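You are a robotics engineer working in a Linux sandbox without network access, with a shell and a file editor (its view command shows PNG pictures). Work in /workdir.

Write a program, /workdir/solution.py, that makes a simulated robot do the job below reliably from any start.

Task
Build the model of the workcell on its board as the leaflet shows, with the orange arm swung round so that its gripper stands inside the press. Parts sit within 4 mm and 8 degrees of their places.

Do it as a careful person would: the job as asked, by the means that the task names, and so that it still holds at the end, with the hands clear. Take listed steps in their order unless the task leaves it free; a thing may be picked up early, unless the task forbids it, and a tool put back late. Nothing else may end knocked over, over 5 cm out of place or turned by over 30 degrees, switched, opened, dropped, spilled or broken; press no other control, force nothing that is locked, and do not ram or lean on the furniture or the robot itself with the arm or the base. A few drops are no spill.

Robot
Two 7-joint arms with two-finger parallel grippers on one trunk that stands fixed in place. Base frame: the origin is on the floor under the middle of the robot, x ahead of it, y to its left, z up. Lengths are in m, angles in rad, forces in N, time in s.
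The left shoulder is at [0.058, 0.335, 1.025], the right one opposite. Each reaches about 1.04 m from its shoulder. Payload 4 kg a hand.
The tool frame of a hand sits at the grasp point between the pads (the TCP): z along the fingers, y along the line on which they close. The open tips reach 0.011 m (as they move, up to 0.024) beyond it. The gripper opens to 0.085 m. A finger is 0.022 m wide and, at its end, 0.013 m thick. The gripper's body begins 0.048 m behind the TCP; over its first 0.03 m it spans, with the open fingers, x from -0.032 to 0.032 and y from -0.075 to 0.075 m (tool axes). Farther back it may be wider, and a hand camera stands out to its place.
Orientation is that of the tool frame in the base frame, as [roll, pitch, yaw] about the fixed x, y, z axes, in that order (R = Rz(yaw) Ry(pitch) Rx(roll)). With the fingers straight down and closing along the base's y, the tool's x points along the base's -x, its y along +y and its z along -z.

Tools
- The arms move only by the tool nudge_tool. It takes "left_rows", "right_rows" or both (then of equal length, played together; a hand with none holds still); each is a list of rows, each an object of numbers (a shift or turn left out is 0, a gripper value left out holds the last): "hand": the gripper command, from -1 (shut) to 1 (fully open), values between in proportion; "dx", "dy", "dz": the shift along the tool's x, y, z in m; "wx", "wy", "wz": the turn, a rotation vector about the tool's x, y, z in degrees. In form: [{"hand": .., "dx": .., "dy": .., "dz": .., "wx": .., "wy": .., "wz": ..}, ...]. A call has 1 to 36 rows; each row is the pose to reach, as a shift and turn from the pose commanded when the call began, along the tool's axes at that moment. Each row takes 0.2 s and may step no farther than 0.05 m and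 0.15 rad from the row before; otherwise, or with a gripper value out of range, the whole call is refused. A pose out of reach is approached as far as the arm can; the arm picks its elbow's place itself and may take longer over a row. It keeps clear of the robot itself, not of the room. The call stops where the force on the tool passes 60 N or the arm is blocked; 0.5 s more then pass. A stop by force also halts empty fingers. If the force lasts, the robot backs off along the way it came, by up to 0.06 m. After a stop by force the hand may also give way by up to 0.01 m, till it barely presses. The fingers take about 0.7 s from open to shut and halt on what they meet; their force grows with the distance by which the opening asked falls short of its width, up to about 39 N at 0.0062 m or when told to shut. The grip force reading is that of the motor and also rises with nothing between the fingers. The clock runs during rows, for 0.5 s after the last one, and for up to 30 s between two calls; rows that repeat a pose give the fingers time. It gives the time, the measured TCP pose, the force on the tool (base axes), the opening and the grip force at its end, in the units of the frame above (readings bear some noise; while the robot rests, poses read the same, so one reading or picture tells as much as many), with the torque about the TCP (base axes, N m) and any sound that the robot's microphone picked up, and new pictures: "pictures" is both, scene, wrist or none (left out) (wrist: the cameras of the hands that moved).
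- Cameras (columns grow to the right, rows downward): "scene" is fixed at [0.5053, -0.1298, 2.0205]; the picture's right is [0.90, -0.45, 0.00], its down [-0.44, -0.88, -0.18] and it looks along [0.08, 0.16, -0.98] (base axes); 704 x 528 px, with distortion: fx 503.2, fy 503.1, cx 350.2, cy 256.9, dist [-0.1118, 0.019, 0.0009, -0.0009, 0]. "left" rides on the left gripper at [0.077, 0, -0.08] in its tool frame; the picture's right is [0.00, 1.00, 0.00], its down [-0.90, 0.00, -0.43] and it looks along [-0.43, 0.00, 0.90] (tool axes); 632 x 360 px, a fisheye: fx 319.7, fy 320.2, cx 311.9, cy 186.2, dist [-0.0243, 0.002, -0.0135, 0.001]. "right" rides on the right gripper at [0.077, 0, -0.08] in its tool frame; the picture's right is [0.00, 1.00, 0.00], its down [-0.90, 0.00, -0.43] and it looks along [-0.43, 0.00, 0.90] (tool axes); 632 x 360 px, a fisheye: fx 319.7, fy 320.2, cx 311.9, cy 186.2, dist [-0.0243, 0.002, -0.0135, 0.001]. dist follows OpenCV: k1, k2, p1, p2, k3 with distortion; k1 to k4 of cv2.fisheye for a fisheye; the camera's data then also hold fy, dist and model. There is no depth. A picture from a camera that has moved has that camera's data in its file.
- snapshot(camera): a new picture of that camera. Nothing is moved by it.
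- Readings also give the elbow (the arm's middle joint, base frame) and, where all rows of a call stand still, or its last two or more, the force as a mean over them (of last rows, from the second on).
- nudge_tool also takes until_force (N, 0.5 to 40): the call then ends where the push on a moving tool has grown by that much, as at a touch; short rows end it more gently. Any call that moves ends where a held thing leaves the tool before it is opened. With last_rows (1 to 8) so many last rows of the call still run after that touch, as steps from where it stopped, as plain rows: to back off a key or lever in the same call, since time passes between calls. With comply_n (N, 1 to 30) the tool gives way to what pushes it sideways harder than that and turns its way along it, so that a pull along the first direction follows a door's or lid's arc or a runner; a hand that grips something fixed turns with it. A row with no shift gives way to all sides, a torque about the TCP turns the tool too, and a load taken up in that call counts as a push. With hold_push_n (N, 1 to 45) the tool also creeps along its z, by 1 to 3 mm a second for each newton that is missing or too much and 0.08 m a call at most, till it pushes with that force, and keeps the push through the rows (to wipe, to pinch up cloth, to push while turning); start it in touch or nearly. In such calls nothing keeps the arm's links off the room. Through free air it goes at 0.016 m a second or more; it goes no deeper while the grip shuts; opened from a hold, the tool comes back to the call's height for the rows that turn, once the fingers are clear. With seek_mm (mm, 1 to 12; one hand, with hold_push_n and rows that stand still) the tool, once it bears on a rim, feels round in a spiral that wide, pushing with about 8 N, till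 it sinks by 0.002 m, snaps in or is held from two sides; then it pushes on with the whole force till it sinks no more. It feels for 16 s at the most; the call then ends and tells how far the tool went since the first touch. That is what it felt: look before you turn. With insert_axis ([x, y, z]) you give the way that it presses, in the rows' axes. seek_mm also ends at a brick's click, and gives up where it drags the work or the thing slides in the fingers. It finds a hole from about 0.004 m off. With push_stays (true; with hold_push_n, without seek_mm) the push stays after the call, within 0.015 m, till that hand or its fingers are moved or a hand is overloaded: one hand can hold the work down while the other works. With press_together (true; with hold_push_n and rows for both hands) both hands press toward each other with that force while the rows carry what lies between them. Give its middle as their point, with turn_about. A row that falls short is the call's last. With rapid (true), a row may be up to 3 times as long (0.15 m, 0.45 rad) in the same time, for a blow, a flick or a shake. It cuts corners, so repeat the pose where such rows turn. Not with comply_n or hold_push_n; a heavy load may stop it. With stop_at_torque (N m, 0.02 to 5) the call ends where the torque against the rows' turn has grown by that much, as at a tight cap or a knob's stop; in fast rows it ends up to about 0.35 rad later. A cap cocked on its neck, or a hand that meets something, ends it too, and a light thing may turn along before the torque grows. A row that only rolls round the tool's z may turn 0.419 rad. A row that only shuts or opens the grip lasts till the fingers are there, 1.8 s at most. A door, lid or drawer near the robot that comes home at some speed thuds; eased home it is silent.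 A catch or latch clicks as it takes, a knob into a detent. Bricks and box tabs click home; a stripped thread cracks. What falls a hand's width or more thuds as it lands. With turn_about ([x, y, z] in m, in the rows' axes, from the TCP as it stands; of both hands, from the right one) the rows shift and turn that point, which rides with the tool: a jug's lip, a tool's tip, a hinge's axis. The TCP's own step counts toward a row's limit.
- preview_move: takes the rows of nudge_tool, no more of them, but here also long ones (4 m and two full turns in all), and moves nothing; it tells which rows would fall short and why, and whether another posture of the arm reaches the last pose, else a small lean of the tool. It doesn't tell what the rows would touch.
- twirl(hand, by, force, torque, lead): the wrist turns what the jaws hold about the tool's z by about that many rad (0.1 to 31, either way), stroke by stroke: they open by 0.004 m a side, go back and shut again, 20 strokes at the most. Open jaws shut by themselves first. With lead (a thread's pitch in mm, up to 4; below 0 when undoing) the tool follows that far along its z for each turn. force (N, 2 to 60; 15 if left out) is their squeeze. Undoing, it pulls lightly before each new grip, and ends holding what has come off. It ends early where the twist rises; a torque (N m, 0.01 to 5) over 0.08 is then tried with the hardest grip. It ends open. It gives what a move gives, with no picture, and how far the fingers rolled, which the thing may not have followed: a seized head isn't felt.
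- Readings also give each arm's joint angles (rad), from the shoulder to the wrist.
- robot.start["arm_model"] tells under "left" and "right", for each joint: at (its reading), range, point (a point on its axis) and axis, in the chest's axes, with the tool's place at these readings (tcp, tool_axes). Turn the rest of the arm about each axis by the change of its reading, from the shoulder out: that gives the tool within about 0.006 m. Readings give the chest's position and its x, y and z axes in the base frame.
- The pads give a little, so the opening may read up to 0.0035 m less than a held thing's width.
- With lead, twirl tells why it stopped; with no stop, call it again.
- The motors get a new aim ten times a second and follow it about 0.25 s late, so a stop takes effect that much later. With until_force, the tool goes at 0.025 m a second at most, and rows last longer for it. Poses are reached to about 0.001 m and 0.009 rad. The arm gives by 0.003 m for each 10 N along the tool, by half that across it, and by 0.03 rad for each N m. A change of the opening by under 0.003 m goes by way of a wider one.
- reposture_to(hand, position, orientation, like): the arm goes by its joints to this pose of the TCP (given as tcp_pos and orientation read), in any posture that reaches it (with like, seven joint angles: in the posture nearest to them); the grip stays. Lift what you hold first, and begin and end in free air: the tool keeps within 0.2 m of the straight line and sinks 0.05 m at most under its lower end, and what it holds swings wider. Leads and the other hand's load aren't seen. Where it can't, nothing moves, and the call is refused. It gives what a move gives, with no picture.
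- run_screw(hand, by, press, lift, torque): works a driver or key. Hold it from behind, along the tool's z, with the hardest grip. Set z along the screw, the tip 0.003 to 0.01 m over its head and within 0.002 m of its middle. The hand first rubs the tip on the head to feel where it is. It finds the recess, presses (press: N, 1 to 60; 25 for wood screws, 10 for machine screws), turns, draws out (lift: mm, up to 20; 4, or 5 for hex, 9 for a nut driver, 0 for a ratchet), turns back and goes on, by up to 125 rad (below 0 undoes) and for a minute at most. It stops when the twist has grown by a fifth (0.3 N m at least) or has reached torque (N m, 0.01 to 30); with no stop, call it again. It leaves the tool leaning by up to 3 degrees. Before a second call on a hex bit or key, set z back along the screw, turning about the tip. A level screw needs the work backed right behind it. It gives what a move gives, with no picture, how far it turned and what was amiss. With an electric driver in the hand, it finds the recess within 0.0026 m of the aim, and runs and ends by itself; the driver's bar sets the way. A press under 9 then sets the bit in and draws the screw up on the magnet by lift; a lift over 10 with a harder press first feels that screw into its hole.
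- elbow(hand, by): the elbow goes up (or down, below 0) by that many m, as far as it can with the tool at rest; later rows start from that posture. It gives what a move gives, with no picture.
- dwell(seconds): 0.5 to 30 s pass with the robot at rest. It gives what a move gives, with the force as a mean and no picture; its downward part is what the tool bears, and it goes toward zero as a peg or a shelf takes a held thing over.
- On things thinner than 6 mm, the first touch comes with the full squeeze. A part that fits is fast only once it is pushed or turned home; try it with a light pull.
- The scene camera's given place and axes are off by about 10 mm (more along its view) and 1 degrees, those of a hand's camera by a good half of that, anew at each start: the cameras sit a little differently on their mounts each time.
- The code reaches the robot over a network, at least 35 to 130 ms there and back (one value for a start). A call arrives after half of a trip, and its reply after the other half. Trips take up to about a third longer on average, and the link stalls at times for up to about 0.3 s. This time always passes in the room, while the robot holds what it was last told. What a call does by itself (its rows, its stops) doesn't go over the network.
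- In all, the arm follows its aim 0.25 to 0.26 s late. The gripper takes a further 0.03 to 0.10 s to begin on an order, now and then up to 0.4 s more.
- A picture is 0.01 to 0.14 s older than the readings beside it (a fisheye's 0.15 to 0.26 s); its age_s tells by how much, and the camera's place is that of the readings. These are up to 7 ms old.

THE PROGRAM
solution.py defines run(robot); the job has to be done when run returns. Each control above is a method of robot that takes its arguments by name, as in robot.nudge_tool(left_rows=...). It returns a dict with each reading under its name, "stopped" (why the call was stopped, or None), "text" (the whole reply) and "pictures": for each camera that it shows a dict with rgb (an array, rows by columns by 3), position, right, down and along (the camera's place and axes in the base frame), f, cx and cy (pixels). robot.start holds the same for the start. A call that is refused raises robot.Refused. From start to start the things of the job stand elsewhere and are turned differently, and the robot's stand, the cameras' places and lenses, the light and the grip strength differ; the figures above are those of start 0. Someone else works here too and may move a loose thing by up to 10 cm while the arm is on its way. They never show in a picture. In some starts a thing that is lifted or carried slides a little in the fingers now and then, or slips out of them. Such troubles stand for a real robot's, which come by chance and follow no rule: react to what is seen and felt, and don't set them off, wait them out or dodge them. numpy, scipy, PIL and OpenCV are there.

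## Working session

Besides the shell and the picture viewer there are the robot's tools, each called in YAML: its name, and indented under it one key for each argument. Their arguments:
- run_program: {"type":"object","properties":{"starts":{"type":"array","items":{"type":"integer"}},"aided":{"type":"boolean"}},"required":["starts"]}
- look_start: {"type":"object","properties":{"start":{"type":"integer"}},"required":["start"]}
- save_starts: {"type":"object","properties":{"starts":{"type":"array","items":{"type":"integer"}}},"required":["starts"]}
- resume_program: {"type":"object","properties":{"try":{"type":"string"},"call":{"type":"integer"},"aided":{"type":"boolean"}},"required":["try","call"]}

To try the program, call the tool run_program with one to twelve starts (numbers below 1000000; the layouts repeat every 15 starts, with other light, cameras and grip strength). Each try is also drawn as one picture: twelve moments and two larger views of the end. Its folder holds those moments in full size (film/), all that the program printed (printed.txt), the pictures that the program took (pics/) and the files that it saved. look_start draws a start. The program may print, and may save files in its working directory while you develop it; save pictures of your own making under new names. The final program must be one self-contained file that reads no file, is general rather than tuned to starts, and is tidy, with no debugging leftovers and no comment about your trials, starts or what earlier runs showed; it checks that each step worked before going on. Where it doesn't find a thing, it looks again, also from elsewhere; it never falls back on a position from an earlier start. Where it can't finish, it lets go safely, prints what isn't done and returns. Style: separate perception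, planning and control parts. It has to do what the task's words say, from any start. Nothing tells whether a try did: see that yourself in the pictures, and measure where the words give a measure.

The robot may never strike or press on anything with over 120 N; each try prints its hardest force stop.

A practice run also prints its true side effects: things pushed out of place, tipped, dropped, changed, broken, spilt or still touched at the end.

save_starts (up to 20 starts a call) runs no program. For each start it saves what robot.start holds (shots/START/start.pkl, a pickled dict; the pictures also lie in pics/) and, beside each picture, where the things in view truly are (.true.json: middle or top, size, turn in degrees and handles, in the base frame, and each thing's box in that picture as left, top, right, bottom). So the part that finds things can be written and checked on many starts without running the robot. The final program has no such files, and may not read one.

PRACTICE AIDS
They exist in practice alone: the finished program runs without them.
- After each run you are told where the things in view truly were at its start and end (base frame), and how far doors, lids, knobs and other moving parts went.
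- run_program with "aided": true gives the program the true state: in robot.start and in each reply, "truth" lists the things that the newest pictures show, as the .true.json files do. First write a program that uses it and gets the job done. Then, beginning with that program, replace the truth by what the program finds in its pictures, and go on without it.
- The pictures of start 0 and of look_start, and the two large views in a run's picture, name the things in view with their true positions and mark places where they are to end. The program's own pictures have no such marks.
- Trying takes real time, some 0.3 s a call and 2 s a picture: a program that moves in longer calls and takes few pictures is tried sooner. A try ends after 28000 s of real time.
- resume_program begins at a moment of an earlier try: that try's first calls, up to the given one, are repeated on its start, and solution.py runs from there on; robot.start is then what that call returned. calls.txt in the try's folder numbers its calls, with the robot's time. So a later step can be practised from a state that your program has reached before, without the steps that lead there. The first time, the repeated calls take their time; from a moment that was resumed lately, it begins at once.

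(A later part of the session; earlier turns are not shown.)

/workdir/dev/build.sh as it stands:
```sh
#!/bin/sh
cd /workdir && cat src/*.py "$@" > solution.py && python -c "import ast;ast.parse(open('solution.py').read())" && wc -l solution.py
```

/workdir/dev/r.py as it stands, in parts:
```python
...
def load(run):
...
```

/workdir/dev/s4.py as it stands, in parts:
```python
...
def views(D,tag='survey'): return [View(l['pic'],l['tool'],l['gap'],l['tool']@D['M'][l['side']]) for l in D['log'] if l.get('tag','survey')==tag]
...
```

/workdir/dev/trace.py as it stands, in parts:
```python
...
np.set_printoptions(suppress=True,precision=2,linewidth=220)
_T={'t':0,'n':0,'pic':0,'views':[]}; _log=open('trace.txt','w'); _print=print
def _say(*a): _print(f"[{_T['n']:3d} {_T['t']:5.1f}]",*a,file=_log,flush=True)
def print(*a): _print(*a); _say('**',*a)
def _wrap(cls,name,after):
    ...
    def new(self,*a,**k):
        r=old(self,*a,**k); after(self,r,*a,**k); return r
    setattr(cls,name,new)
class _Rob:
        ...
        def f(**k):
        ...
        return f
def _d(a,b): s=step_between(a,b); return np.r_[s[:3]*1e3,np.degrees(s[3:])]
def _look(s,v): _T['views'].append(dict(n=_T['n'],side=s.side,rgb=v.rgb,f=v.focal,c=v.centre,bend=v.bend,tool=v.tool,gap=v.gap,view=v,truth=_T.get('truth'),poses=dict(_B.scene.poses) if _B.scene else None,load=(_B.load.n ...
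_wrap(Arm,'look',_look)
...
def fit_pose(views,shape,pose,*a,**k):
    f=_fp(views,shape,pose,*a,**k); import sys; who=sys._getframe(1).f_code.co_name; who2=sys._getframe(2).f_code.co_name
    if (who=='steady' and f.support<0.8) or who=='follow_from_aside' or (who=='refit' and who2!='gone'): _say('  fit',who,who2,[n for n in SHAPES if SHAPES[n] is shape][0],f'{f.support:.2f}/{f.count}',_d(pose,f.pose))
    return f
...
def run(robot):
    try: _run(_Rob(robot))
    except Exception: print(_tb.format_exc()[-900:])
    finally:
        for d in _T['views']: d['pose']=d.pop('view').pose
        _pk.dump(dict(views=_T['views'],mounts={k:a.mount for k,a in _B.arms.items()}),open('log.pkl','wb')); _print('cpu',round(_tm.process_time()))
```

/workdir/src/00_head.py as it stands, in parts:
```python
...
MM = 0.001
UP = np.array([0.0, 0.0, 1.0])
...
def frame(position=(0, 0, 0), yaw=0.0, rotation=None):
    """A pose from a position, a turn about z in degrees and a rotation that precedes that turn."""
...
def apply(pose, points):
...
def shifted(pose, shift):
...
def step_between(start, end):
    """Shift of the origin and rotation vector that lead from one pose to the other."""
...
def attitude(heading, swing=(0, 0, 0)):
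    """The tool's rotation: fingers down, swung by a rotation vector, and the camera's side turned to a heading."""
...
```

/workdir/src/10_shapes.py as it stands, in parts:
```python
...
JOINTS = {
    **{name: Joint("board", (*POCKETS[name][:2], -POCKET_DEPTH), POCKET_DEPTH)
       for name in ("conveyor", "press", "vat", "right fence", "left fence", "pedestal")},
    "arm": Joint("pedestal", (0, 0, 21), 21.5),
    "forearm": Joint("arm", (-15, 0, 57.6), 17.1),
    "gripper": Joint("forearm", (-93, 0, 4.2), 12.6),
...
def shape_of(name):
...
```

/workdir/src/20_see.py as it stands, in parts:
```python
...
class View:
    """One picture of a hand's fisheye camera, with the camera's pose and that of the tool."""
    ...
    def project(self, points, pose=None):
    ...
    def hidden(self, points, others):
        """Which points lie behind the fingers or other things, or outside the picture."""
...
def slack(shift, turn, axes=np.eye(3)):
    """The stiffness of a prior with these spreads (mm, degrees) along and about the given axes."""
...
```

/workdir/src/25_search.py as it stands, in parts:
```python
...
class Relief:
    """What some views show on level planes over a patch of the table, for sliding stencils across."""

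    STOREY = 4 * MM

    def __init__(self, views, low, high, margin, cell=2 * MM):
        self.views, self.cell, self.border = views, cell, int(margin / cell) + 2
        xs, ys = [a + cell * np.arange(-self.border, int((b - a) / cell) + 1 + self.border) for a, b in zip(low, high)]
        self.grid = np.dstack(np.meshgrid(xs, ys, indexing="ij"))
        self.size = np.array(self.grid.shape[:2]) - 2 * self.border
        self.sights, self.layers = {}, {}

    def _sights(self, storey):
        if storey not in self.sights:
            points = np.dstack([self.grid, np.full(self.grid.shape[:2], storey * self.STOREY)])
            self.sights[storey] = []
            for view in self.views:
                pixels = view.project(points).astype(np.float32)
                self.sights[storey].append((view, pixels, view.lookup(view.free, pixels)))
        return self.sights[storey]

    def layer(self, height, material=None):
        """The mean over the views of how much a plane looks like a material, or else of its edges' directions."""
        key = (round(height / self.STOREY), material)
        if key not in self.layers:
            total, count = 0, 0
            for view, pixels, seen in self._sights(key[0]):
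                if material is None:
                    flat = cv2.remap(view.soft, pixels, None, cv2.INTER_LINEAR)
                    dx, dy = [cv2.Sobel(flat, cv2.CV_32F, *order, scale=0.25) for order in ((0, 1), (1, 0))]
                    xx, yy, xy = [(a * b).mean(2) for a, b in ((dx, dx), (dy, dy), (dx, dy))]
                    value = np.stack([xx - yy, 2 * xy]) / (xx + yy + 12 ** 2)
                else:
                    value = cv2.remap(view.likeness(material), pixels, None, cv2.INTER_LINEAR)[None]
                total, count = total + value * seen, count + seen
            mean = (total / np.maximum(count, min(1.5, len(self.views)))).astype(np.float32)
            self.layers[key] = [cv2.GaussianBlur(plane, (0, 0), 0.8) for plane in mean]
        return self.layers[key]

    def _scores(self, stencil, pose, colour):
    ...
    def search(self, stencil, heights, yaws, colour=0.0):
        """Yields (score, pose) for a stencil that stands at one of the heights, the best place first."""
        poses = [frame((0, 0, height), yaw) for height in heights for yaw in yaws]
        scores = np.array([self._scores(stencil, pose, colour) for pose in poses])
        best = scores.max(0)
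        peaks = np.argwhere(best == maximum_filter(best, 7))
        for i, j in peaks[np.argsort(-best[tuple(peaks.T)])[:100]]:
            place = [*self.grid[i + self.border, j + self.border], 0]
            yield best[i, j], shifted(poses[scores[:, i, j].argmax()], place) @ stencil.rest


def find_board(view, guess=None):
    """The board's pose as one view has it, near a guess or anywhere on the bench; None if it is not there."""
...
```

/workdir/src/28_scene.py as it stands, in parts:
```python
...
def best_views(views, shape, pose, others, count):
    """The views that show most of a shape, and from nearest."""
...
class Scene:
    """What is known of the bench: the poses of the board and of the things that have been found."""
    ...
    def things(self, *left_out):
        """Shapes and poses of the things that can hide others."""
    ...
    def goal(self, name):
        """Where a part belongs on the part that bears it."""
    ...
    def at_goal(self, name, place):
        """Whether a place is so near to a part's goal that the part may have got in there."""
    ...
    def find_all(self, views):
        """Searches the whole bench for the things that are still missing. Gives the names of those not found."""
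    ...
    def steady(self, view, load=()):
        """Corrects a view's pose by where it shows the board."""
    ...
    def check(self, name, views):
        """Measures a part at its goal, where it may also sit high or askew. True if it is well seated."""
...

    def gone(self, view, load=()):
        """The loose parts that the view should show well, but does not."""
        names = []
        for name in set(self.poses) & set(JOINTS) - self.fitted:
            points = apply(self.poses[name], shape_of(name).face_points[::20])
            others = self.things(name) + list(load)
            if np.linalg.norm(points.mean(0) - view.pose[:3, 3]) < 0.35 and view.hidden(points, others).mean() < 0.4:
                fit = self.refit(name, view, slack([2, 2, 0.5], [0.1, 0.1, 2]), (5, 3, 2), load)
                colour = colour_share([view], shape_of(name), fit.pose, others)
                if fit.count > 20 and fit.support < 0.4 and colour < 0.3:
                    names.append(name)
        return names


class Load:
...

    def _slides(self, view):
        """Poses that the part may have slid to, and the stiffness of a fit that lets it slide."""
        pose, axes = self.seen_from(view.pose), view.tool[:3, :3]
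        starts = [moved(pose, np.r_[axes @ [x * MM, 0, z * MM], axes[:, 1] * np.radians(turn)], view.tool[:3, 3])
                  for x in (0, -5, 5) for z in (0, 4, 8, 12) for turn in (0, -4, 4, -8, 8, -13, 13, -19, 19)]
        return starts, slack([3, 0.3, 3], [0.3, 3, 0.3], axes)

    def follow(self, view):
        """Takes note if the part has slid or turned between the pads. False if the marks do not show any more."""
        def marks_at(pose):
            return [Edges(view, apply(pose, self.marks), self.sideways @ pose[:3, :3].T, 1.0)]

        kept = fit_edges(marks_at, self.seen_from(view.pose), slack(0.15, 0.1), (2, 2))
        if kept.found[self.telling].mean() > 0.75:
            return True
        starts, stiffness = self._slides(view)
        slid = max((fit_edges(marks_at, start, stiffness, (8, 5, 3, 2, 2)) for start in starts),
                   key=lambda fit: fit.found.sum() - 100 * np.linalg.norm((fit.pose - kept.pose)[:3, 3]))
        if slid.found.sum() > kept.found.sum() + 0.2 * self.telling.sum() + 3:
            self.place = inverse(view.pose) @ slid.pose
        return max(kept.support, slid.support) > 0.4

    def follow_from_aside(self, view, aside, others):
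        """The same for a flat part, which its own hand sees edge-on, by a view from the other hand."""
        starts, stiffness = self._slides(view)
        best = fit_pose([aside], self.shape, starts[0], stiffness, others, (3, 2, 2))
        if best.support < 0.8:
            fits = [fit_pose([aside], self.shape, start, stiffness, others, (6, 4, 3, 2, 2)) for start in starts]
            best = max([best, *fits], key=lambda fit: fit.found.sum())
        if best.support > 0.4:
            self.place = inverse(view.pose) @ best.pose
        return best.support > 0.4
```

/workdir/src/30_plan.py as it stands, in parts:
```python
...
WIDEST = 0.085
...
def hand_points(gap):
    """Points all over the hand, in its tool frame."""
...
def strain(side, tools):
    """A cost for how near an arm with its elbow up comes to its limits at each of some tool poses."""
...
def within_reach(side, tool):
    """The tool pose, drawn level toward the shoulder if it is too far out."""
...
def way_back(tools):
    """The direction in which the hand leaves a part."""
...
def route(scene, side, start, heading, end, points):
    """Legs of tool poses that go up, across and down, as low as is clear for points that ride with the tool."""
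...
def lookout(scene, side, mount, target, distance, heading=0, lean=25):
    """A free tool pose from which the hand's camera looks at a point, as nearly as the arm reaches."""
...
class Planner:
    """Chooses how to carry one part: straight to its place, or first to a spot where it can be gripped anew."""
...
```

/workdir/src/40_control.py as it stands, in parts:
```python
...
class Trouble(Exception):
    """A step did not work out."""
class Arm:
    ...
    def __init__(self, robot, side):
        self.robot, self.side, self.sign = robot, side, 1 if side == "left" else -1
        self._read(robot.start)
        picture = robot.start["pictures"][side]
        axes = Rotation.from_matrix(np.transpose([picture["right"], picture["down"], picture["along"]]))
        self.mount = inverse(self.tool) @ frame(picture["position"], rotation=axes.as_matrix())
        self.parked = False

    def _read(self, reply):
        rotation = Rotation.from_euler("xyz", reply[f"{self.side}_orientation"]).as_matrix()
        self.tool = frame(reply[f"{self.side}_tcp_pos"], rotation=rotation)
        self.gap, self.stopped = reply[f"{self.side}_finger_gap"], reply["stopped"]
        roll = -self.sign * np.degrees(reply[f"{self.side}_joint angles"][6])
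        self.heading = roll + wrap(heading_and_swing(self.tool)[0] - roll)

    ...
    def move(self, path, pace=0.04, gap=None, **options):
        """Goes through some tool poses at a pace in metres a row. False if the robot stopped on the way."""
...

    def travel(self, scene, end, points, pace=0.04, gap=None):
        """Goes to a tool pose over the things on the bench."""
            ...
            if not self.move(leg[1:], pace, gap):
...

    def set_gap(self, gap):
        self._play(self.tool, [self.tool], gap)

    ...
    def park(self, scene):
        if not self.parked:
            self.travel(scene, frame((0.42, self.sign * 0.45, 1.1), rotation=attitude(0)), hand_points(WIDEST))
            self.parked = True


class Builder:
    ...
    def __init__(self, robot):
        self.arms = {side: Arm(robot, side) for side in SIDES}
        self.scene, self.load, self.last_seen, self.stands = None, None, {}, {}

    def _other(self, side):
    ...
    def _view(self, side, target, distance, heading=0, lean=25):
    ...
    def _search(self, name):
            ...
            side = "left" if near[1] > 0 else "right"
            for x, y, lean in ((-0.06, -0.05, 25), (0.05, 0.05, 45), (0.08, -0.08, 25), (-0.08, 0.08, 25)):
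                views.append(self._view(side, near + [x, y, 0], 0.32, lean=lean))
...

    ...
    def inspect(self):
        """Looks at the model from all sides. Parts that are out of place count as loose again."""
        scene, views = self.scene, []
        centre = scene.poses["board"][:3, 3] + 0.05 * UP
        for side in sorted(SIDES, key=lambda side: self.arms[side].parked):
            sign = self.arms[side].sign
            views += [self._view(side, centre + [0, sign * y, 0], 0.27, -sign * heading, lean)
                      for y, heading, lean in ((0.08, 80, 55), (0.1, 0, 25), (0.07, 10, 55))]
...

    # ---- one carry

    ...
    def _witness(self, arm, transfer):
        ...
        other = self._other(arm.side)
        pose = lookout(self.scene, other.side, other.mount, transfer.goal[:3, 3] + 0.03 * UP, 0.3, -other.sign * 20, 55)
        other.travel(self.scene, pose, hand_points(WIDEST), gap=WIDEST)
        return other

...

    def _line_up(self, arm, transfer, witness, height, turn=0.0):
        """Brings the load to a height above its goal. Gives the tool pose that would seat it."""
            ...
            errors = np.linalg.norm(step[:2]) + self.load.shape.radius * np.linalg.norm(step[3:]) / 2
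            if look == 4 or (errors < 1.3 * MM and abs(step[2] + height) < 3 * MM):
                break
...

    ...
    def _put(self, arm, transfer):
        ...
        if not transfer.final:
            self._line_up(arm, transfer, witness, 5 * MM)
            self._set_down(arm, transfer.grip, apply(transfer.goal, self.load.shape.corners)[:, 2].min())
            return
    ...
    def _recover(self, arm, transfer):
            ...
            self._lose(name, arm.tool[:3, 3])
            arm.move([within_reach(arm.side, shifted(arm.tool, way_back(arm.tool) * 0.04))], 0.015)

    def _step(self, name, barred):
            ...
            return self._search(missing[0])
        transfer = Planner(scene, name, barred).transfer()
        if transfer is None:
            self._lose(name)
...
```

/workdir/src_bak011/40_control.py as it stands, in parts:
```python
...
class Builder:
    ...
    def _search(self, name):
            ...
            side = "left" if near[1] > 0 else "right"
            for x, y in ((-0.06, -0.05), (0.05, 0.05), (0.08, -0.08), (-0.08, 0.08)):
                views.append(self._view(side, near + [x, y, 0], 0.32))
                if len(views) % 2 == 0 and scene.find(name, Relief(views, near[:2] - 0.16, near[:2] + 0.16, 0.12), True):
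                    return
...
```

```bash
cd /workdir && cat > dev/ed.py <<'E'
def sub(p,a,b,n=1):
    p='/workdir/'+p; s=open(p).read(); assert s.count(a)>=1,(p,a); open(p,'w').write(s.replace(a,b,n))
def between(p,a,b,new):
    p='/workdir/'+p; s=open(p).read(); i=s.index(a); j=s.index(b,i) if b else len(s); open(p,'w').write(s[:i]+new+s[j:])
E
cd dev && python - <<'E'
from ed import *
p='src/25_search.py'
between(p,'    STOREY = 4 * MM','    def layer(','''    STOREY, MESH = 4 * MM, 6

    def __init__(self, views, low, high, margin, cell=2 * MM):
        self.views, self.cell, self.border, self.layers = views, cell, int(margin / cell) + 2, {}
        self.low, self.size = np.asarray(low), ((np.asarray(high) - low) / cell).astype(int) + 1
        meshes = np.indices((self.size + 2 * self.border) // self.MESH + 1).transpose(1, 2, 0)
        self.nodes = self.low + cell * ((meshes + 0.5) * self.MESH - 0.5 - self.border)

    def _pixels(self, view, height):
        """Where a view shows the cells at a height; worked out at the nodes of a coarser mesh."""
        pixels = view.project(np.dstack([self.nodes, np.full(self.nodes.shape[:2], height)]))
        return cv2.resize(pixels.astype(np.float32), None, fx=self.MESH, fy=self.MESH)

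''')
sub(p,'''            for view, pixels, seen in self._sights(key[0]):
''','''            for view in self.views:
                pixels = self._pixels(view, key[0] * self.STOREY)
                seen = cv2.remap(view.free.astype(np.float32), pixels, None, cv2.INTER_NEAREST)
''')
sub(p,'''            place = [*self.grid[i + self.border, j + self.border], 0]
''','''            place = [*(self.low + self.cell * np.array([i, j])), 0]
''')
sub(p,'''        scores = np.array([self._scores(stencil, pose, colour) for pose in poses])
        best = scores.max(0)
''','''        best, which = np.full(self.size, -np.inf, np.float32), np.zeros(self.size, int)
        for number, pose in enumerate(poses):
            scores = self._scores(stencil, pose, colour)
            which[scores > best], best = number, np.maximum(best, scores)
''')
sub(p,'poses[scores[:, i, j].argmax()]','poses[which[i, j]]')

p='src/28_scene.py'
sub(p,'''    def _slides(self, view):''','''    def _slides(self, view, xs, zs, turns):''')
sub(p,'''for x in (0, -5, 5) for z in (0, 4, 8, 12) for turn in (0, -4, 4, -8, 8, -13, 13, -19, 19)]''','''for x, z, turn in itertools.product(xs, zs, turns)]''')
sub(p,'''        starts, stiffness = self._slides(view)
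        slid''','''        starts, stiffness = self._slides(view, (0, -5, 5), (0, 4, 8, 12), (0, -4, 4, -8, 8, -13, 13, -19, 19))
        slid''')
sub(p,'''        starts, stiffness = self._slides(view)
        best''','''        starts, stiffness = self._slides(view, (0,), (0, 6, 12), (0, -6, 6, -13, 13, -20, 20))
        best''')
sub(p,'''        if best.support < 0.8:
            fits = [fit_pose([aside], self.shape, start, stiffness, others, (6, 4, 3, 2, 2))''','''        if best.support < 0.7:
            fits = [fit_pose([aside], self.shape, start, stiffness, others, (8, 5, 3, 2, 2))''')
sub(p,'''    def gone(self''','''    def unsettled(self, views):
        """The fitted parts that the views do not show where they were. A part that bears a good one is good."""
        names, bearers = [], set()
        for name in [name for name in reversed(JOINTS) if name in self.fitted]:
            shape, pose, others = shape_of(name), self.poses[name], self.things(name)
            fit = fit_pose(best_views(views, shape, pose, others, 3), shape, pose, slack(1, 1), others, (4, 2, 2))
            if name in bearers or fit.support > 0.45 or fit.count < 50:
                bearers.add(JOINTS[name].base)
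            else:
                names.insert(0, name)
        return names

    def gone(self''')

p='src/40_control.py'
sub(p,'''        roll = -self.sign * np.degrees(reply[f"{self.side}_joint angles"][6])
''','''        self.joints = reply[f"{self.side}_joint angles"]
        roll = -self.sign * np.degrees(self.joints[6])
''')
between(p,'    def travel(self','    def set_gap','''    def _untwist(self):
        """If the wrist has flipped over, rises into free air and takes up the usual posture again."""
        if abs(self.joints[4]) < 2.3 and self.joints[5] > 0:
            return
        self.move([within_reach(self.side, shifted(self.tool, UP * max(1.03 - self.tool[2, 3], 0)))], 0.025)
        usual = [*self.robot.start[f"{self.side}_joint angles"][:6], 0.0]
        angles = Rotation.from_matrix(self.rest[:3, :3]).as_euler("xyz").tolist()
        with contextlib.suppress(self.robot.Refused):
            self._read(self.robot.reposture_to(
                hand=self.side, position=self.rest[:3, 3].tolist(), orientation=angles, like=usual))

    def travel(self, scene, end, points, pace=0.04, gap=None):
        """Goes to a tool pose over the things on the bench."""
        for _ in range(2):
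            self._untwist()
            for leg in route(scene, self.side, self.tool, self.heading, end, points):
                if not self.move(leg[1:], pace, gap):
                    raise Trouble(self.stopped)
            miss = step_between(self.tool, end)
            if np.linalg.norm(miss[:3]) < 8 * MM and np.linalg.norm(miss[3:]) < 0.045:
                return
        raise Trouble("the arm fell short")

''')
sub(p,'''            self.travel(scene, frame((0.42, self.sign * 0.45, 1.1), rotation=attitude(0)), hand_points(WIDEST))
''','''            self.travel(scene, self.rest, hand_points(WIDEST))
''')
sub(p,'''        self.parked = False

    def _read''','''        self.rest, self.parked = frame((0.42, self.sign * 0.45, 1.1), rotation=attitude(0)), False

    def _read''')
sub(p,'''(0.05, 0.05, 45)''','''(0.05, 0.05, 25)''')
sub(p,'''            for x, y, lean in ((-0.06, -0.05, 25), (0.05, 0.05, 25), (0.08, -0.08, 25), (-0.08, 0.08, 25)):
                views.append(self._view(side, near + [x, y, 0], 0.32, lean=lean))
''','''            for x, y in ((-0.06, -0.05), (0.05, 0.05), (0.08, -0.08), (-0.08, 0.08)):
                views.append(self._view(side, near + [x, y, 0], 0.32))
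''')
between(p,'''            views += [self._view(side, centre + [0, sign * y, 0], 0.27''','    # ---- one carry','''            views += [self._view(side, centre + [0, sign * 0.06, 0], 0.3, -sign * heading, lean)
                      for heading, lean in ((80, 55), (0, 25))]
        for view in views:
            scene.steady(view)
        for name in scene.unsettled(views):
            if not (scene.at_goal(name, scene.poses[name][:3, 3]) and scene.check(name, views)):
                print(f"{name}: it is out of place")
                scene.fitted.discard(name)

''')
sub(p,'''        pose = lookout(self.scene, other.side, other.mount, transfer.goal[:3, 3] + 0.03 * UP, 0.3, -other.sign * 20, 55)
''','''        target = transfer.goal[:3, 3] + [-0.2, other.sign * 0.02, 0.03]
        pose = lookout(self.scene, other.side, other.mount, target, 0.28, -other.sign * 75, 35)
''')
sub(p,'''    def _line_up(self, arm, transfer, witness, height, turn=0.0):''','''    def _line_up(self, arm, transfer, witness, height, turn=0.0, tolerance=1.3 * MM):''')
sub(p,'errors < 1.3 * MM and','errors < tolerance and')
sub(p,'self._line_up(arm, transfer, witness, 5 * MM)','self._line_up(arm, transfer, witness, 12 * MM, tolerance=5 * MM)')
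sub(p,'''            arm.move([within_reach(arm.side, shifted(arm.tool, way_back(arm.tool) * 0.04))], 0.015)
''','''            self.dropped = True
            arm.move([within_reach(arm.side, shifted(arm.tool, way_back(arm.tool) * 0.04))], 0.015)
''')
sub(p,'''        self.scene, self.load, self.last_seen, self.stands = None, None, {}, {}
''','''        self.scene, self.load, self.last_seen, self.stands, self.dropped = None, None, {}, {}, False
''')
sub(p,'''        transfer = Planner(scene, name, barred).transfer()
''','''        if self.dropped and scene.fitted:
            return self.inspect()
        transfer = Planner(scene, name, barred).transfer()
''')
sub(p,'''        scene, views = self.scene, []
        centre''','''        scene, views, self.dropped = self.scene, [], False
        centre''')
p='dev/trace.py'
sub(p,"            return r\n        return f","""            if n=='reposture_to': print('reposture',k['hand'])
            if n=='nudge_tool': _T['j'].append((_T['n'],side,*r[side+'_joint angles'],*r[side+'_tcp_pos'],*r[side+'_orientation']))
            return r
        return f""")
sub(p,"'views':[]}","'views':[],'j':[]}")
sub(p,"dict(views=_T['views'],","dict(views=_T['views'],joints=_T['j'],")
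sub(p,"_print('cpu',round(_tm.process_time()))","_print('cpu',round(_tm.process_time()),'MB',__import__('resource').getrusage(0).ru_maxrss//1024)")
sub(p,"def _look(s,v): _T['views'].append(dict(","def _look(s,v): _T['views'].append(dict(")
sub(p,"view=v,","view=_keep(v),")
sub(p,"def _d(a,b)","""import weakref as _wr
def _keep(v):
    box=[v.pose]; _boxes[v]=box; return box
_boxes=_wr.WeakKeyDictionary()
def _setattr(s,k,v):
    object.__setattr__(s,k,v)
    if k=='pose' and s in _boxes: _boxes[s][0]=v
View.__setattr__=_setattr
def _d(a,b)""")
sub(p,"d.pop('view').pose","d.pop('view')[0]")
sub(p,"or who=='follow_from_aside' or","or (who=='follow_from_aside' and len(a[-1])==3) or who=='unsettled' or")
E
cat > u5.py <<'E'
from r import *
import resource
for run in sys.argv[1:]:
    D=load(run); V=[d for d in D['views'] if d['poses'] is None]; ref=[d for d in D['views'] if d['poses']][0]['poses']
    t=time.time(); vs=[view(d) for d in V]; f=find_board(vs[0]); t1=time.time()-t; S=Scene(ref['board']); miss=S.find_all(vs)
    print(run,len(V),f'board {t1:.0f}s {f.support:.2f} all {time.time()-t:.0f}s',miss,{n:round(np.linalg.norm((S.poses[n]-ref[n])[:3,3])*1e3,1) for n in ref if n in S.poses},resource.getrusage(0).ru_maxrss//1024)
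E
python u5.py 012_start12 012_start14; python - <<'E'
from r import *
D=load('012_start12'); M=D['mounts']; d=D['views'][-1]; S=Scene(d['poses']['board']); S.poses.update({n:p for n,p in d['poses'].items() if n in('press','vat','conveyor')})
for s,sg in(('left',1),('right',-1)):
  for n in('left fence','right fence'):
    g=S.goal(n); T=lookout(S,s,M[s],g[:3,3]+[-.2,sg*.02,.03],.28,-sg*75,35); v=View(dict(rgb=d['rgb'],f=d['f'][0],cx=d['c'][0],cy=d['c'][1],dist=d['bend']),T,.085,T@M[s])
    px=v.project(apply(shifted(g,UP*.02),shape_of(n).corners)); print(s,n,T[:3,3],v.pose[:3,3],px.min(0),px.max(0),'hidden',v.hidden(apply(g,shape_of(n).face_points),S.things()).mean().round(2),float(strain(s,T)),'xmax',apply(T,hand_points(.085))[:,0].max().round(3))
E
```

```text
012_start12 12 board 2s 1.00 all 24s [] {'board': np.float64(0.0), 'leaflet': np.float64(0.0), 'conveyor': np.float64(0.0), 'press': np.float64(0.0), 'vat': np.float64(0.0), 'right fence': np.float64(0.0), 'left fence': np.float64(0.1), 'pedestal': np.float64(0.4), 'arm': np.float64(0.1), 'forearm': np.float64(0.0), 'gripper': np.float64(0.0), 'crown': np.float64(0.0), 'cabinet': np.float64(0.1)} 521
012_start14 12 board 2s 1.00 all 22s [] {'board': np.float64(0.0), 'leaflet': np.float64(0.1), 'conveyor': np.float64(0.0), 'press': np.float64(0.0), 'vat': np.float64(0.1), 'right fence': np.float64(0.0), 'left fence': np.float64(0.0), 'pedestal': np.float64(0.0), 'arm': np.float64(0.0), 'forearm': np.float64(0.0), 'gripper': np.float64(0.0), 'crown': np.float64(0.0), 'cabinet': np.float64(0.0)} 543
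left left fence [0.56 0.22 0.94] [0.56 0.21 1.05] [63.84 40.22] [158.05 164.16] hidden 0.0 0.5033694937541087 xmax 0.636
left right fence [0.56 0.12 0.94] [0.57 0.1  1.05] [63.84 40.22] [158.05 164.16] hidden 0.0 0.5033694937541087 xmax 0.636
right left fence [0.56 0.07 0.93] [0.57 0.08 1.05] [466.44  38.14] [561.03 163.08] hidden 0.0 0.5033694937541087 xmax 0.634
right right fence [ 0.56 -0.04  0.93] [ 0.57 -0.02  1.05] [466.44  38.14] [561.03 163.08] hidden 0.0 0.5033694937541087 xmax 0.634
```

```bash
cd /workdir && dev/build.sh dev/trace.py
(for i in $(seq 1 60); do free -m | awk '/Mem/{print $3}'; sleep 20; done > /tmp/mem.txt 2>&1 &)
```

```text
1757 solution.py
```

run_program:
  starts: [2,9,19,26,31]
  aided: true

```text
start 2: the program ran to its end; ended at 670 s after 411 calls; force stops 0; side effects: none; picture: runs/013_start2/film.png
truly, at the start (base frame, m): model press middle [0.731, 0.419, 0.8], turned -93.0 degrees; model press crown middle [0.628, 0.518, 0.75], turned -82.0 degrees; model cabinet middle [0.57, 0.387, 0.76], turned -105.0 degrees; model vat middle [0.75, 0.532, 0.789], turned -104.0 degrees; model conveyor middle [0.669, -0.353, 0.767], turned -98.0 degrees; model fence middle [0.843, 0.444, 0.79], turned -103.0 degrees; model fence middle [0.813, -0.158, 0.79], turned -90.0 degrees; model pedestal middle [0.605, -0.16, 0.761], turned -55.0 degrees; orange model arm middle [0.606, -0.25, 0.777], turned -88.0 degrees; orange model forearm middle [0.692, -0.177, 0.748], turned -96.0 degrees; model gripper middle [0.755, -0.186, 0.746], turned -92.0 degrees; layout board middle [0.685, 0.11, 0.747], turned -90.0 degrees
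truly, at the end (base frame, m): model press middle [0.638, 0.234, 0.806], turned -91.0 degrees; model press crown middle [0.638, 0.234, 0.868], turned -91.0 degrees; model cabinet middle [0.638, 0.234, 0.891], turned -91.0 degrees; model vat middle [0.745, 0.233, 0.795], turned -91.0 degrees; model conveyor middle [0.679, -0.053, 0.773], turned -91.0 degrees; model fence middle [0.777, 0.14, 0.796], turned -91.0 degrees; model fence middle [0.776, 0.034, 0.796], turned -91.0 degrees; model pedestal middle [0.636, 0.071, 0.767], turned -91.0 degrees; orange model arm middle [0.636, 0.075, 0.806], turned -91.0 degrees; orange model forearm middle [0.636, 0.127, 0.832], turned -91.0 degrees; model gripper middle [0.638, 0.215, 0.828], turned -91.0 degrees
pedestal: it does not show in its place
gripper: it does not show in its place
crown: it does not show in its place
cabinet: it does not show in its place
The model is built.
cpu 75 MB 488

start 9: the program ran to its end; ended at 312 s after 159 calls; force stops 0; side effects: none; picture: runs/013_start9/film.png
truly, at the start (base frame, m): model press middle [0.769, 0.399, 0.8], turned -75.0 degrees; model press crown middle [0.623, 0.487, 0.75], turned -86.0 degrees; model cabinet middle [0.624, 0.416, 0.76], turned -80.0 degrees; model vat middle [0.715, 0.528, 0.789], turned -93.0 degrees; model conveyor middle [0.644, -0.332, 0.767], turned -116.0 degrees; model fence middle [0.883, 0.276, 0.79], turned -93.0 degrees; model fence middle [0.969, -0.145, 0.79], turned -117.0 degrees; model pedestal middle [0.602, -0.154, 0.761], turned -85.0 degrees; orange model arm middle [0.565, -0.233, 0.777], turned -75.0 degrees; orange model forearm middle [0.677, -0.175, 0.748], turned -88.0 degrees; model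 gripper middle [0.754, -0.208, 0.746], turned -91.0 degrees; layout board middle [0.685, 0.11, 0.747], turned -90.0 degrees
truly, at the end (base frame, m): model press middle [0.638, 0.234, 0.806], turned -91.0 degrees; model press crown middle [0.623, 0.487, 0.75], turned -86.0 degrees; model cabinet middle [0.624, 0.416, 0.76], turned -80.0 degrees; model vat middle [0.745, 0.233, 0.795], turned -91.0 degrees; model conveyor middle [0.679, -0.053, 0.773], turned -91.0 degrees; model fence middle [0.883, 0.276, 0.79], turned -93.0 degrees; model fence middle [0.89, -0.108, 0.745], turned -89.0 degrees; model pedestal middle [0.602, -0.154, 0.761], turned -85.0 degrees; orange model arm middle [0.565, -0.233, 0.777], turned -75.0 degrees; orange model forearm middle [0.677, -0.175, 0.748], turned -88.0 degrees; model gripper middle [0.754, -0.208, 0.746], turned -91.0 degrees
right fence: not where it was: right fence
right fence: no way to grip it was found
right fence: no way to grip it was found
right fence: no way to grip it was found
right fence: no way to grip it was found
right fence: no way to grip it was found
Stopped: the right fence could not be fitted
Not fitted: right fence, left fence, pedestal, arm, forearm, gripper, crown, cabinet
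cpu 91 MB 485

start 19: the program ran to its end; ended at 590 s after 390 calls; force stops 0; side effects: none; picture: runs/013_start19/film.png
truly, at the start (base frame, m): model press middle [0.695, 0.365, 0.8], turned -102.0 degrees; model press crown middle [0.704, 0.452, 0.75], turned -100.0 degrees; model cabinet middle [0.609, 0.404, 0.76], turned -87.0 degrees; model vat middle [0.705, 0.54, 0.789], turned -100.0 degrees; model conveyor middle [0.776, -0.33, 0.767], turned -70.0 degrees; model fence middle [0.844, 0.449, 0.79], turned -120.0 degrees; model fence middle [0.837, -0.171, 0.79], turned -88.0 degrees; model pedestal middle [0.558, -0.146, 0.761], turned -97.0 degrees; orange model arm middle [0.583, -0.223, 0.777], turned -76.0 degrees; orange model forearm middle [0.687, -0.171, 0.748], turned -82.0 degrees; model gripper middle [0.751, -0.207, 0.746], turned -93.0 degrees; layout board middle [0.685, 0.11, 0.747], turned -90.0 degrees
truly, at the end (base frame, m): model press middle [0.639, 0.238, 0.806], turned -90.0 degrees; model press crown middle [0.639, 0.238, 0.868], turned -90.0 degrees; model cabinet middle [0.64, 0.238, 0.891], turned -90.0 degrees; model vat middle [0.746, 0.238, 0.795], turned -90.0 degrees; model conveyor middle [0.685, -0.048, 0.773], turned -90.0 degrees; model fence middle [0.779, 0.145, 0.796], turned 90.0 degrees; model fence middle [0.779, 0.04, 0.796], turned -90.0 degrees; model pedestal middle [0.639, 0.075, 0.767], turned -90.0 degrees; orange model arm middle [0.639, 0.079, 0.806], turned -91.0 degrees; orange model forearm middle [0.64, 0.131, 0.832], turned -91.0 degrees; model gripper middle [0.643, 0.209, 0.838], turned -90.0 degrees
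gripper: it does not go in
gripper: it does not show in its place
The model is built.
cpu 71 MB 488

start 26: the program ran to its end; ended at 446 s after 258 calls; force stops 0; side effects: md gripper is still touched; picture: runs/013_start26/film.png
truly, at the start (base frame, m): model press middle [0.761, 0.39, 0.8], turned -122.0 degrees; model press crown middle [0.627, 0.494, 0.75], turned -104.0 degrees; model cabinet middle [0.647, 0.417, 0.76], turned -94.0 degrees; model vat middle [0.725, 0.484, 0.789], turned -104.0 degrees; model conveyor middle [0.755, -0.341, 0.767], turned -116.0 degrees; model fence middle [0.87, 0.37, 0.79], turned -76.0 degrees; model fence middle [0.837, -0.21, 0.79], turned -91.0 degrees; model pedestal middle [0.569, -0.162, 0.761], turned -88.0 degrees; orange model arm middle [0.63, -0.231, 0.777], turned -100.0 degrees; orange model forearm middle [0.684, -0.174, 0.748], turned -95.0 degrees; model gripper middle [0.765, -0.22, 0.746], turned -63.0 degrees; layout board middle [0.685, 0.11, 0.747], turned -90.0 degrees
truly, at the end (base frame, m): model press middle [0.639, 0.235, 0.806], turned -90.0 degrees; model press crown middle [0.627, 0.494, 0.75], turned -104.0 degrees; model cabinet middle [0.647, 0.417, 0.76], turned -94.0 degrees; model vat middle [0.746, 0.235, 0.795], turned -91.0 degrees; model conveyor middle [0.682, -0.05, 0.773], turned -90.0 degrees; model fence middle [0.778, 0.142, 0.796], turned -91.0 degrees; model fence middle [0.777, 0.037, 0.796], turned -91.0 degrees; model pedestal middle [0.637, 0.073, 0.767], turned -90.0 degrees; orange model arm middle [0.637, 0.076, 0.806], turned -90.0 degrees; orange model forearm middle [0.637, 0.128, 0.833], turned -90.0 degrees; model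 gripper middle [0.57, -0.162, 0.761], turned -150.0 degrees; layout board middle [0.683, 0.107, 0.747], turned -90.0 degrees
Traceback (most recent call last):
  File "solution.py", line 1753, in run
    try: _run(_Rob(robot))
         ~~~~^^^^^^^^^^^^^
  File "solution.py", line 1676, in run
    builder.build()
    ~~~~~~~~~~~~~^^
  File "solution.py", line 1659, in build
    self._step(name, barred[name])
    ~~~~~~~~~~^^^^^^^^^^^^^^^^^^^^
  File "solution.py", line 1638, in _step
    self._put(arm, transfer)
    ~~~~~~~~~^^^^^^^^^^^^^^^
  File "solution.py", line 1595, in _put
    self._line_up(arm, transfer, witness, 12 * MM, tolerance=5 * MM)
    ~~~~~~~~~~~~~^^^^^^^^^^^^^^^^^^^^^^^^^^^^^^^^^^^^^^^^^^^^^^^^^^^
  File "solution.py", line 1691, in new
    r=old(self,*a,**k); after(self,r,*a,**k); return r
                        ~~~~~^^^^^^^^^^^^^^^
TypeError: <lambda>() got an unexpected keyword argument 'tolerance'

cpu 94 MB 477

start 31: the program ran to its end; ended at 560 s after 332 calls; force stops 0; side effects: none; picture: runs/013_start31/film.png
truly, at the start (base frame, m): model press middle [0.731, 0.397, 0.8], turned -99.0 degrees; model press crown middle [0.609, 0.51, 0.75], turned -75.0 degrees; model cabinet middle [0.588, 0.359, 0.76], turned -107.0 degrees; model vat middle [0.709, 0.533, 0.789], turned -89.0 degrees; model conveyor middle [0.768, -0.349, 0.767], turned -111.0 degrees; model fence middle [0.872, 0.428, 0.79], turned -93.0 degrees; model fence middle [0.899, -0.124, 0.79], turned -75.0 degrees; model pedestal middle [0.582, -0.146, 0.761], turned -75.0 degrees; orange model arm middle [0.621, -0.244, 0.777], turned -70.0 degrees; orange model forearm middle [0.702, -0.182, 0.748], turned -72.0 degrees; model gripper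 middle [0.777, -0.209, 0.746], turned -72.0 degrees; layout board middle [0.685, 0.11, 0.747], turned -90.0 degrees
truly, at the end (base frame, m): model press middle [0.64, 0.237, 0.806], turned -91.0 degrees; model press crown middle [0.64, 0.237, 0.868], turned -91.0 degrees; model cabinet middle [0.64, 0.237, 0.891], turned -91.0 degrees; model vat middle [0.747, 0.236, 0.795], turned -90.0 degrees; model conveyor middle [0.684, -0.049, 0.773], turned -90.0 degrees; model fence middle [0.779, 0.144, 0.796], turned -91.0 degrees; model fence middle [0.779, 0.039, 0.796], turned -90.0 degrees; model pedestal middle [0.639, 0.074, 0.767], turned -90.0 degrees; orange model arm middle [0.639, 0.077, 0.806], turned -90.0 degrees; orange model forearm middle [0.639, 0.129, 0.832], turned -90.0 degrees; model gripper middle [0.639, 0.217, 0.828], turned -91.0 degrees
The model is built.
cpu 65 MB 486
```

```bash
cd /workdir; sort -n /tmp/mem.txt | tail -1; for r in 013_start2 013_start9 013_start26 013_start31 013_start19; do echo $r; grep -E "hold_push" -B3 runs/$r*/trace.txt | grep -E "measure|seated|call" | sed 's/stopped in row.*//; s/{.until_force.: 5}/UF/; s/{.hold_push_n.: 8, .seek_mm.: 4}/SEEK/; s/ M \[[^]]*\]//; s/the \(left\|right\) tool went since the first touch//' | cut -c1-200 | head -24; done
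```

```text
2345
013_start2
runs/013_start2/trace.txt-[ 58 118.8]  measure [ 0.22  0.24 11.48 -0.04  0.03  0.03] ERR [-0.84  0.62  0.86] tilt 0.1/0
runs/013_start2/trace.txt-[ 58 118.8]  seated tool [683.38 -47.84 795.92]
runs/013_start2/trace.txt-[ 59 121.3]   call UF [683.3 -47.5 797.7] F [0.7, 0.5, -0.7] gap 0.0419 
runs/013_start2/trace.txt:[ 60 138.5]   call SEEK [678.  -52.4 797.9] F [2.1, -2.3, 6.9] gap 0.0419 : [-0.0057, -0.0049, -0.0005]
runs/013_start2/trace.txt-[ 90 177.9]  measure [-2.18  5.23 13.68 -0.14  0.27 -0.35] ERR [-2.07  3.72 -0.09] tilt 0.3/1
runs/013_start2/trace.txt-[ 90 177.9]  seated tool [639.1  234.66 824.62]
runs/013_start2/trace.txt-[ 91 180.2]   call UF [639.9 235.6 833.4] F [-0.2, -0.2, 0.7] gap 0.0442 
runs/013_start2/trace.txt:[ 92 186.6]   call SEEK [637.  237.6 824.7] F [-0.2, -1.0, 0.5] gap 0.0442 : [-0.0044, 0.0011, -0.0074] | 
runs/013_start2/trace.txt-[115 214.3]  measure [ 0.39  0.05 11.28 -0.11  0.19 -0.07] ERR [ 1.38  1.53 -0.99] tilt 0.2/0
runs/013_start2/trace.txt-[115 214.3]  seated tool [744.41 236.95 825.82]
runs/013_start2/trace.txt-[116 216.1]   call UF [744.7 236.8 833.1] F [0.3, -0.5, 0.5] gap 0.05 
runs/013_start2/trace.txt:[117 223.8]   call SEEK [742.3 233.1 825.4] F [0.3, 0.2, 1.3] gap 0.05 : [-0.0005, -0.0037, -0.0079] | 
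runs/013_start2/trace.txt-[147 261.6]  measure [ 0.76 -0.4  10.22  0.21 -0.2   0.3 ] ERR [4.48 5.81 0.74] tilt 0.3/0
runs/013_start2/trace.txt-[147 261.6]  seated tool [775.26  62.62 840.98]
runs/013_start2/trace.txt-[148 264.2]   call UF [776.5  62.2 842.5] F [0.4, 0.2, 0.4] gap 0.0047 
runs/013_start2/trace.txt:[149 281.4]   call SEEK [776.9  63.5 840.8] F [-1.7, 1.7, 6.3] gap 0.0047 : [0.0006, 0.0003, -0.0003]
runs/013_start2/trace.txt-[201 359.8]  measure [ 0.11  0.68 10.4  -0.28 -0.26 -0.2 ] ERR [-0.11  1.13  0.38] tilt 0.4/0
runs/013_start2/trace.txt-[201 359.8]  seated tool [640.29  76.32 778.3 ]
runs/013_start2/trace.txt-[202 361.2]   call UF [639.   76.4 788.8] F [-0.3, -0.3, -3.6] gap 0.0439 
runs/013_start2/trace.txt:[203 366.4]   call SEEK [635.8  74.5 778.4] F [0.6, -1.6, -2.6] gap 0.0439 : [-0.0035, -0.0022, -0.0079] | 
runs/013_start2/trace.txt-[240 415.2]  measure [-0.79 -0.12 24.61 -0.07  0.11 -0.02] ERR [ 4.18 -1.65 -0.63] tilt 0.1/0
runs/013_start2/trace.txt-[240 415.2]  seated tool [636.98  83.82 835.09]
runs/013_start2/trace.txt-[241 417.1]   call UF [636.3  83.  856.4] F [-0.2, -0.6, 0.0] gap 0.018 
runs/013_start2/trace.txt:[242 423.1]   call SEEK [633.6  80.4 837.3] F [0.1, -0.5, 0.6] gap 0.018 : [-0.0015, -0.0042, -0.0207] | 
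013_start9
[ 57 117.0]  measure [-0.27 -0.18 10.95  0.34 -0.05  0.07] ERR [-0.48 -0.54  2.  ] tilt 0.3/0
[ 57 117.0]  seated tool [684.97 -48.02 800.35]
[ 58 118.9]   call UF [685.7 -48.4 804.4] F [-0.8, 0.3, -0.8] gap 0.0421 
[ 59 136.1]   call SEEK [678.3 -52.9 798.5] F [3.1, -2.7, 6.9] gap 0.0421 : [-0.0066, -0.0049, -0.0046]
[107 201.8]  measure [-0.55 -0.51 11.2   0.18  0.02  0.03] ERR [1.22 3.15 0.6 ] tilt 0.2/0
[107 201.8]  seated tool [745.95 233.81 825.7 ]
[108 204.0]   call UF [746.5 234.6 832.1] F [0.3, -0.3, -0.3] gap 0.0498 
[109 207.2]   call SEEK [745.1 233.8 825.9] F [-0.2, -1.2, -0.3] gap 0.0498 : [-0.0006, -0.0007, -0.0065] | 
013_start26
[ 57 114.9]  measure [-0.74  0.85 10.51  0.25  0.04 -0.18] ERR [-0.81 -0.37 -0.56] tilt 0.2/0
[ 57 114.9]  seated tool [685.44 -48.75 798.09]
[ 58 116.8]   call UF [685.1 -47.4 803.8] F [-0.4, 0.6, -1.0] gap 0.0421 
[ 59 129.8]   call SEEK [682.2 -49.6 798. ] F [-3.3, -1.9, 2.4] gap 0.0421 : [-0.004, -0.0032, -0.004] | 
[ 83 165.3]  measure [ 0.75  0.17 11.07 -0.11  0.11  0.08] ERR [ 0.2   2.25 -0.14] tilt 0.2/0
[ 83 165.3]  seated tool [638.65 236.53 825.73]
[ 84 167.2]   call UF [640.6 234.5 831.3] F [-0.2, 0.3, -2.2] gap 0.044 
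[ 85 184.7]   call SEEK [634.6 234.7 827.7] F [8.6, 5.1, 8.4] gap 0.044 : [-0.0045, -0.0022, 0.0007]
013_start31
[ 57 115.6]  measure [-0.92  0.6  11.05  0.44 -0.07 -0.08] ERR [-1.16 -0.   -0.44] tilt 0.4/1
[ 57 115.6]  seated tool [682.32 -48.61 797.95]
[ 58 117.6]   call UF [682.6 -47.7 804.8] F [0.5, -0.3, -0.1] gap 0.042 
[ 59 126.5]   call SEEK [680.8 -48.9 798.5] F [-1.6, -1.3, 1.9] gap 0.042 : [-0.0008, -0.0011, -0.0037] | 
[101 187.4]  measure [ 0.26  0.43 11.08  0.21  0.18  0.04] ERR [-0.11  0.71 -2.06] tilt 0.3/0
[101 187.4]  seated tool [748.84 236.56 825.02]
[102 189.5]   call UF [747.9 236.  828.3] F [0.6, 0.3, -1.4] gap 0.05 
[103 207.1]   call SEEK [747.9 238.6 825.1] F [-5.2, -6.4, 7.4] gap 0.05 : [0.0007, 0.0023, 0.0006]
[228 382.0]  measure [ 0.19 -0.32 20.37  0.    0.   -0.12] ERR [1.47 1.44 0.41] tilt 0.1/0
[228 382.0]  seated tool [638.42  85.91 850.63]
[229 385.4]   call UF [638.5  87.1 852.6] F [-0.1, -0.2, -0.3] gap 0.02 
[230 402.6]   call SEEK [641.1  88.1 854.5] F [-3.8, -0.2, 7.3] gap 0.02 : [0.0021, 0.0006, 0.0005]
[236 408.2]  measure [ 0.81  0.09 20.95  0.01  0.25  0.86] ERR [ 1.45  1.88 -0.  ] tilt 0.3/0
[236 408.2]  seated tool [638.48  86.22 852.05]
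[237 410.2]   call UF [638.3  86.3 868.2] F [0.9, 1.3, 0.9] gap 0.02 
[238 428.6]   call SEEK [637.8  87.3 853.5] F [-3.5, 2.1, 8.6] gap 0.02 : [0.0005, -0.0005, 0.0]
013_start19
[106 178.8]  measure [ 0.12 -0.64  8.75 -0.28  0.04  0.3 ] ERR [-1.17 -0.24 -0.18] tilt 0.3/0
[106 178.8]  seated tool [744.98 238.85 825.15]
[107 180.3]   call UF [744.  237.8 831.5] F [-0.4, -0.1, 0.6] gap 0.0501 
[108 183.1]   call SEEK [744.3 237.2 825.2] F [-0.7, -1.0, 0.3] gap 0.0501 : [-0.0009, -0.0001, -0.006] | 
[190 297.3]  measure [ 0.17 -0.35 13.75  0.21  0.34 -0.21] ERR [0.23 0.55 1.07] tilt 0.4/0
[190 297.3]  seated tool [640.03  76.35 779.75]
[191 299.8]   call UF [638.8  77.9 782.4] F [1.1, -0.4, -1.5] gap 0.0439 
[192 317.0]   call SEEK [639.2  78.5 779.6] F [3.2, -2.1, 4.8] gap 0.0439 : [-0.0007, 0.0002, -0.0002]
```

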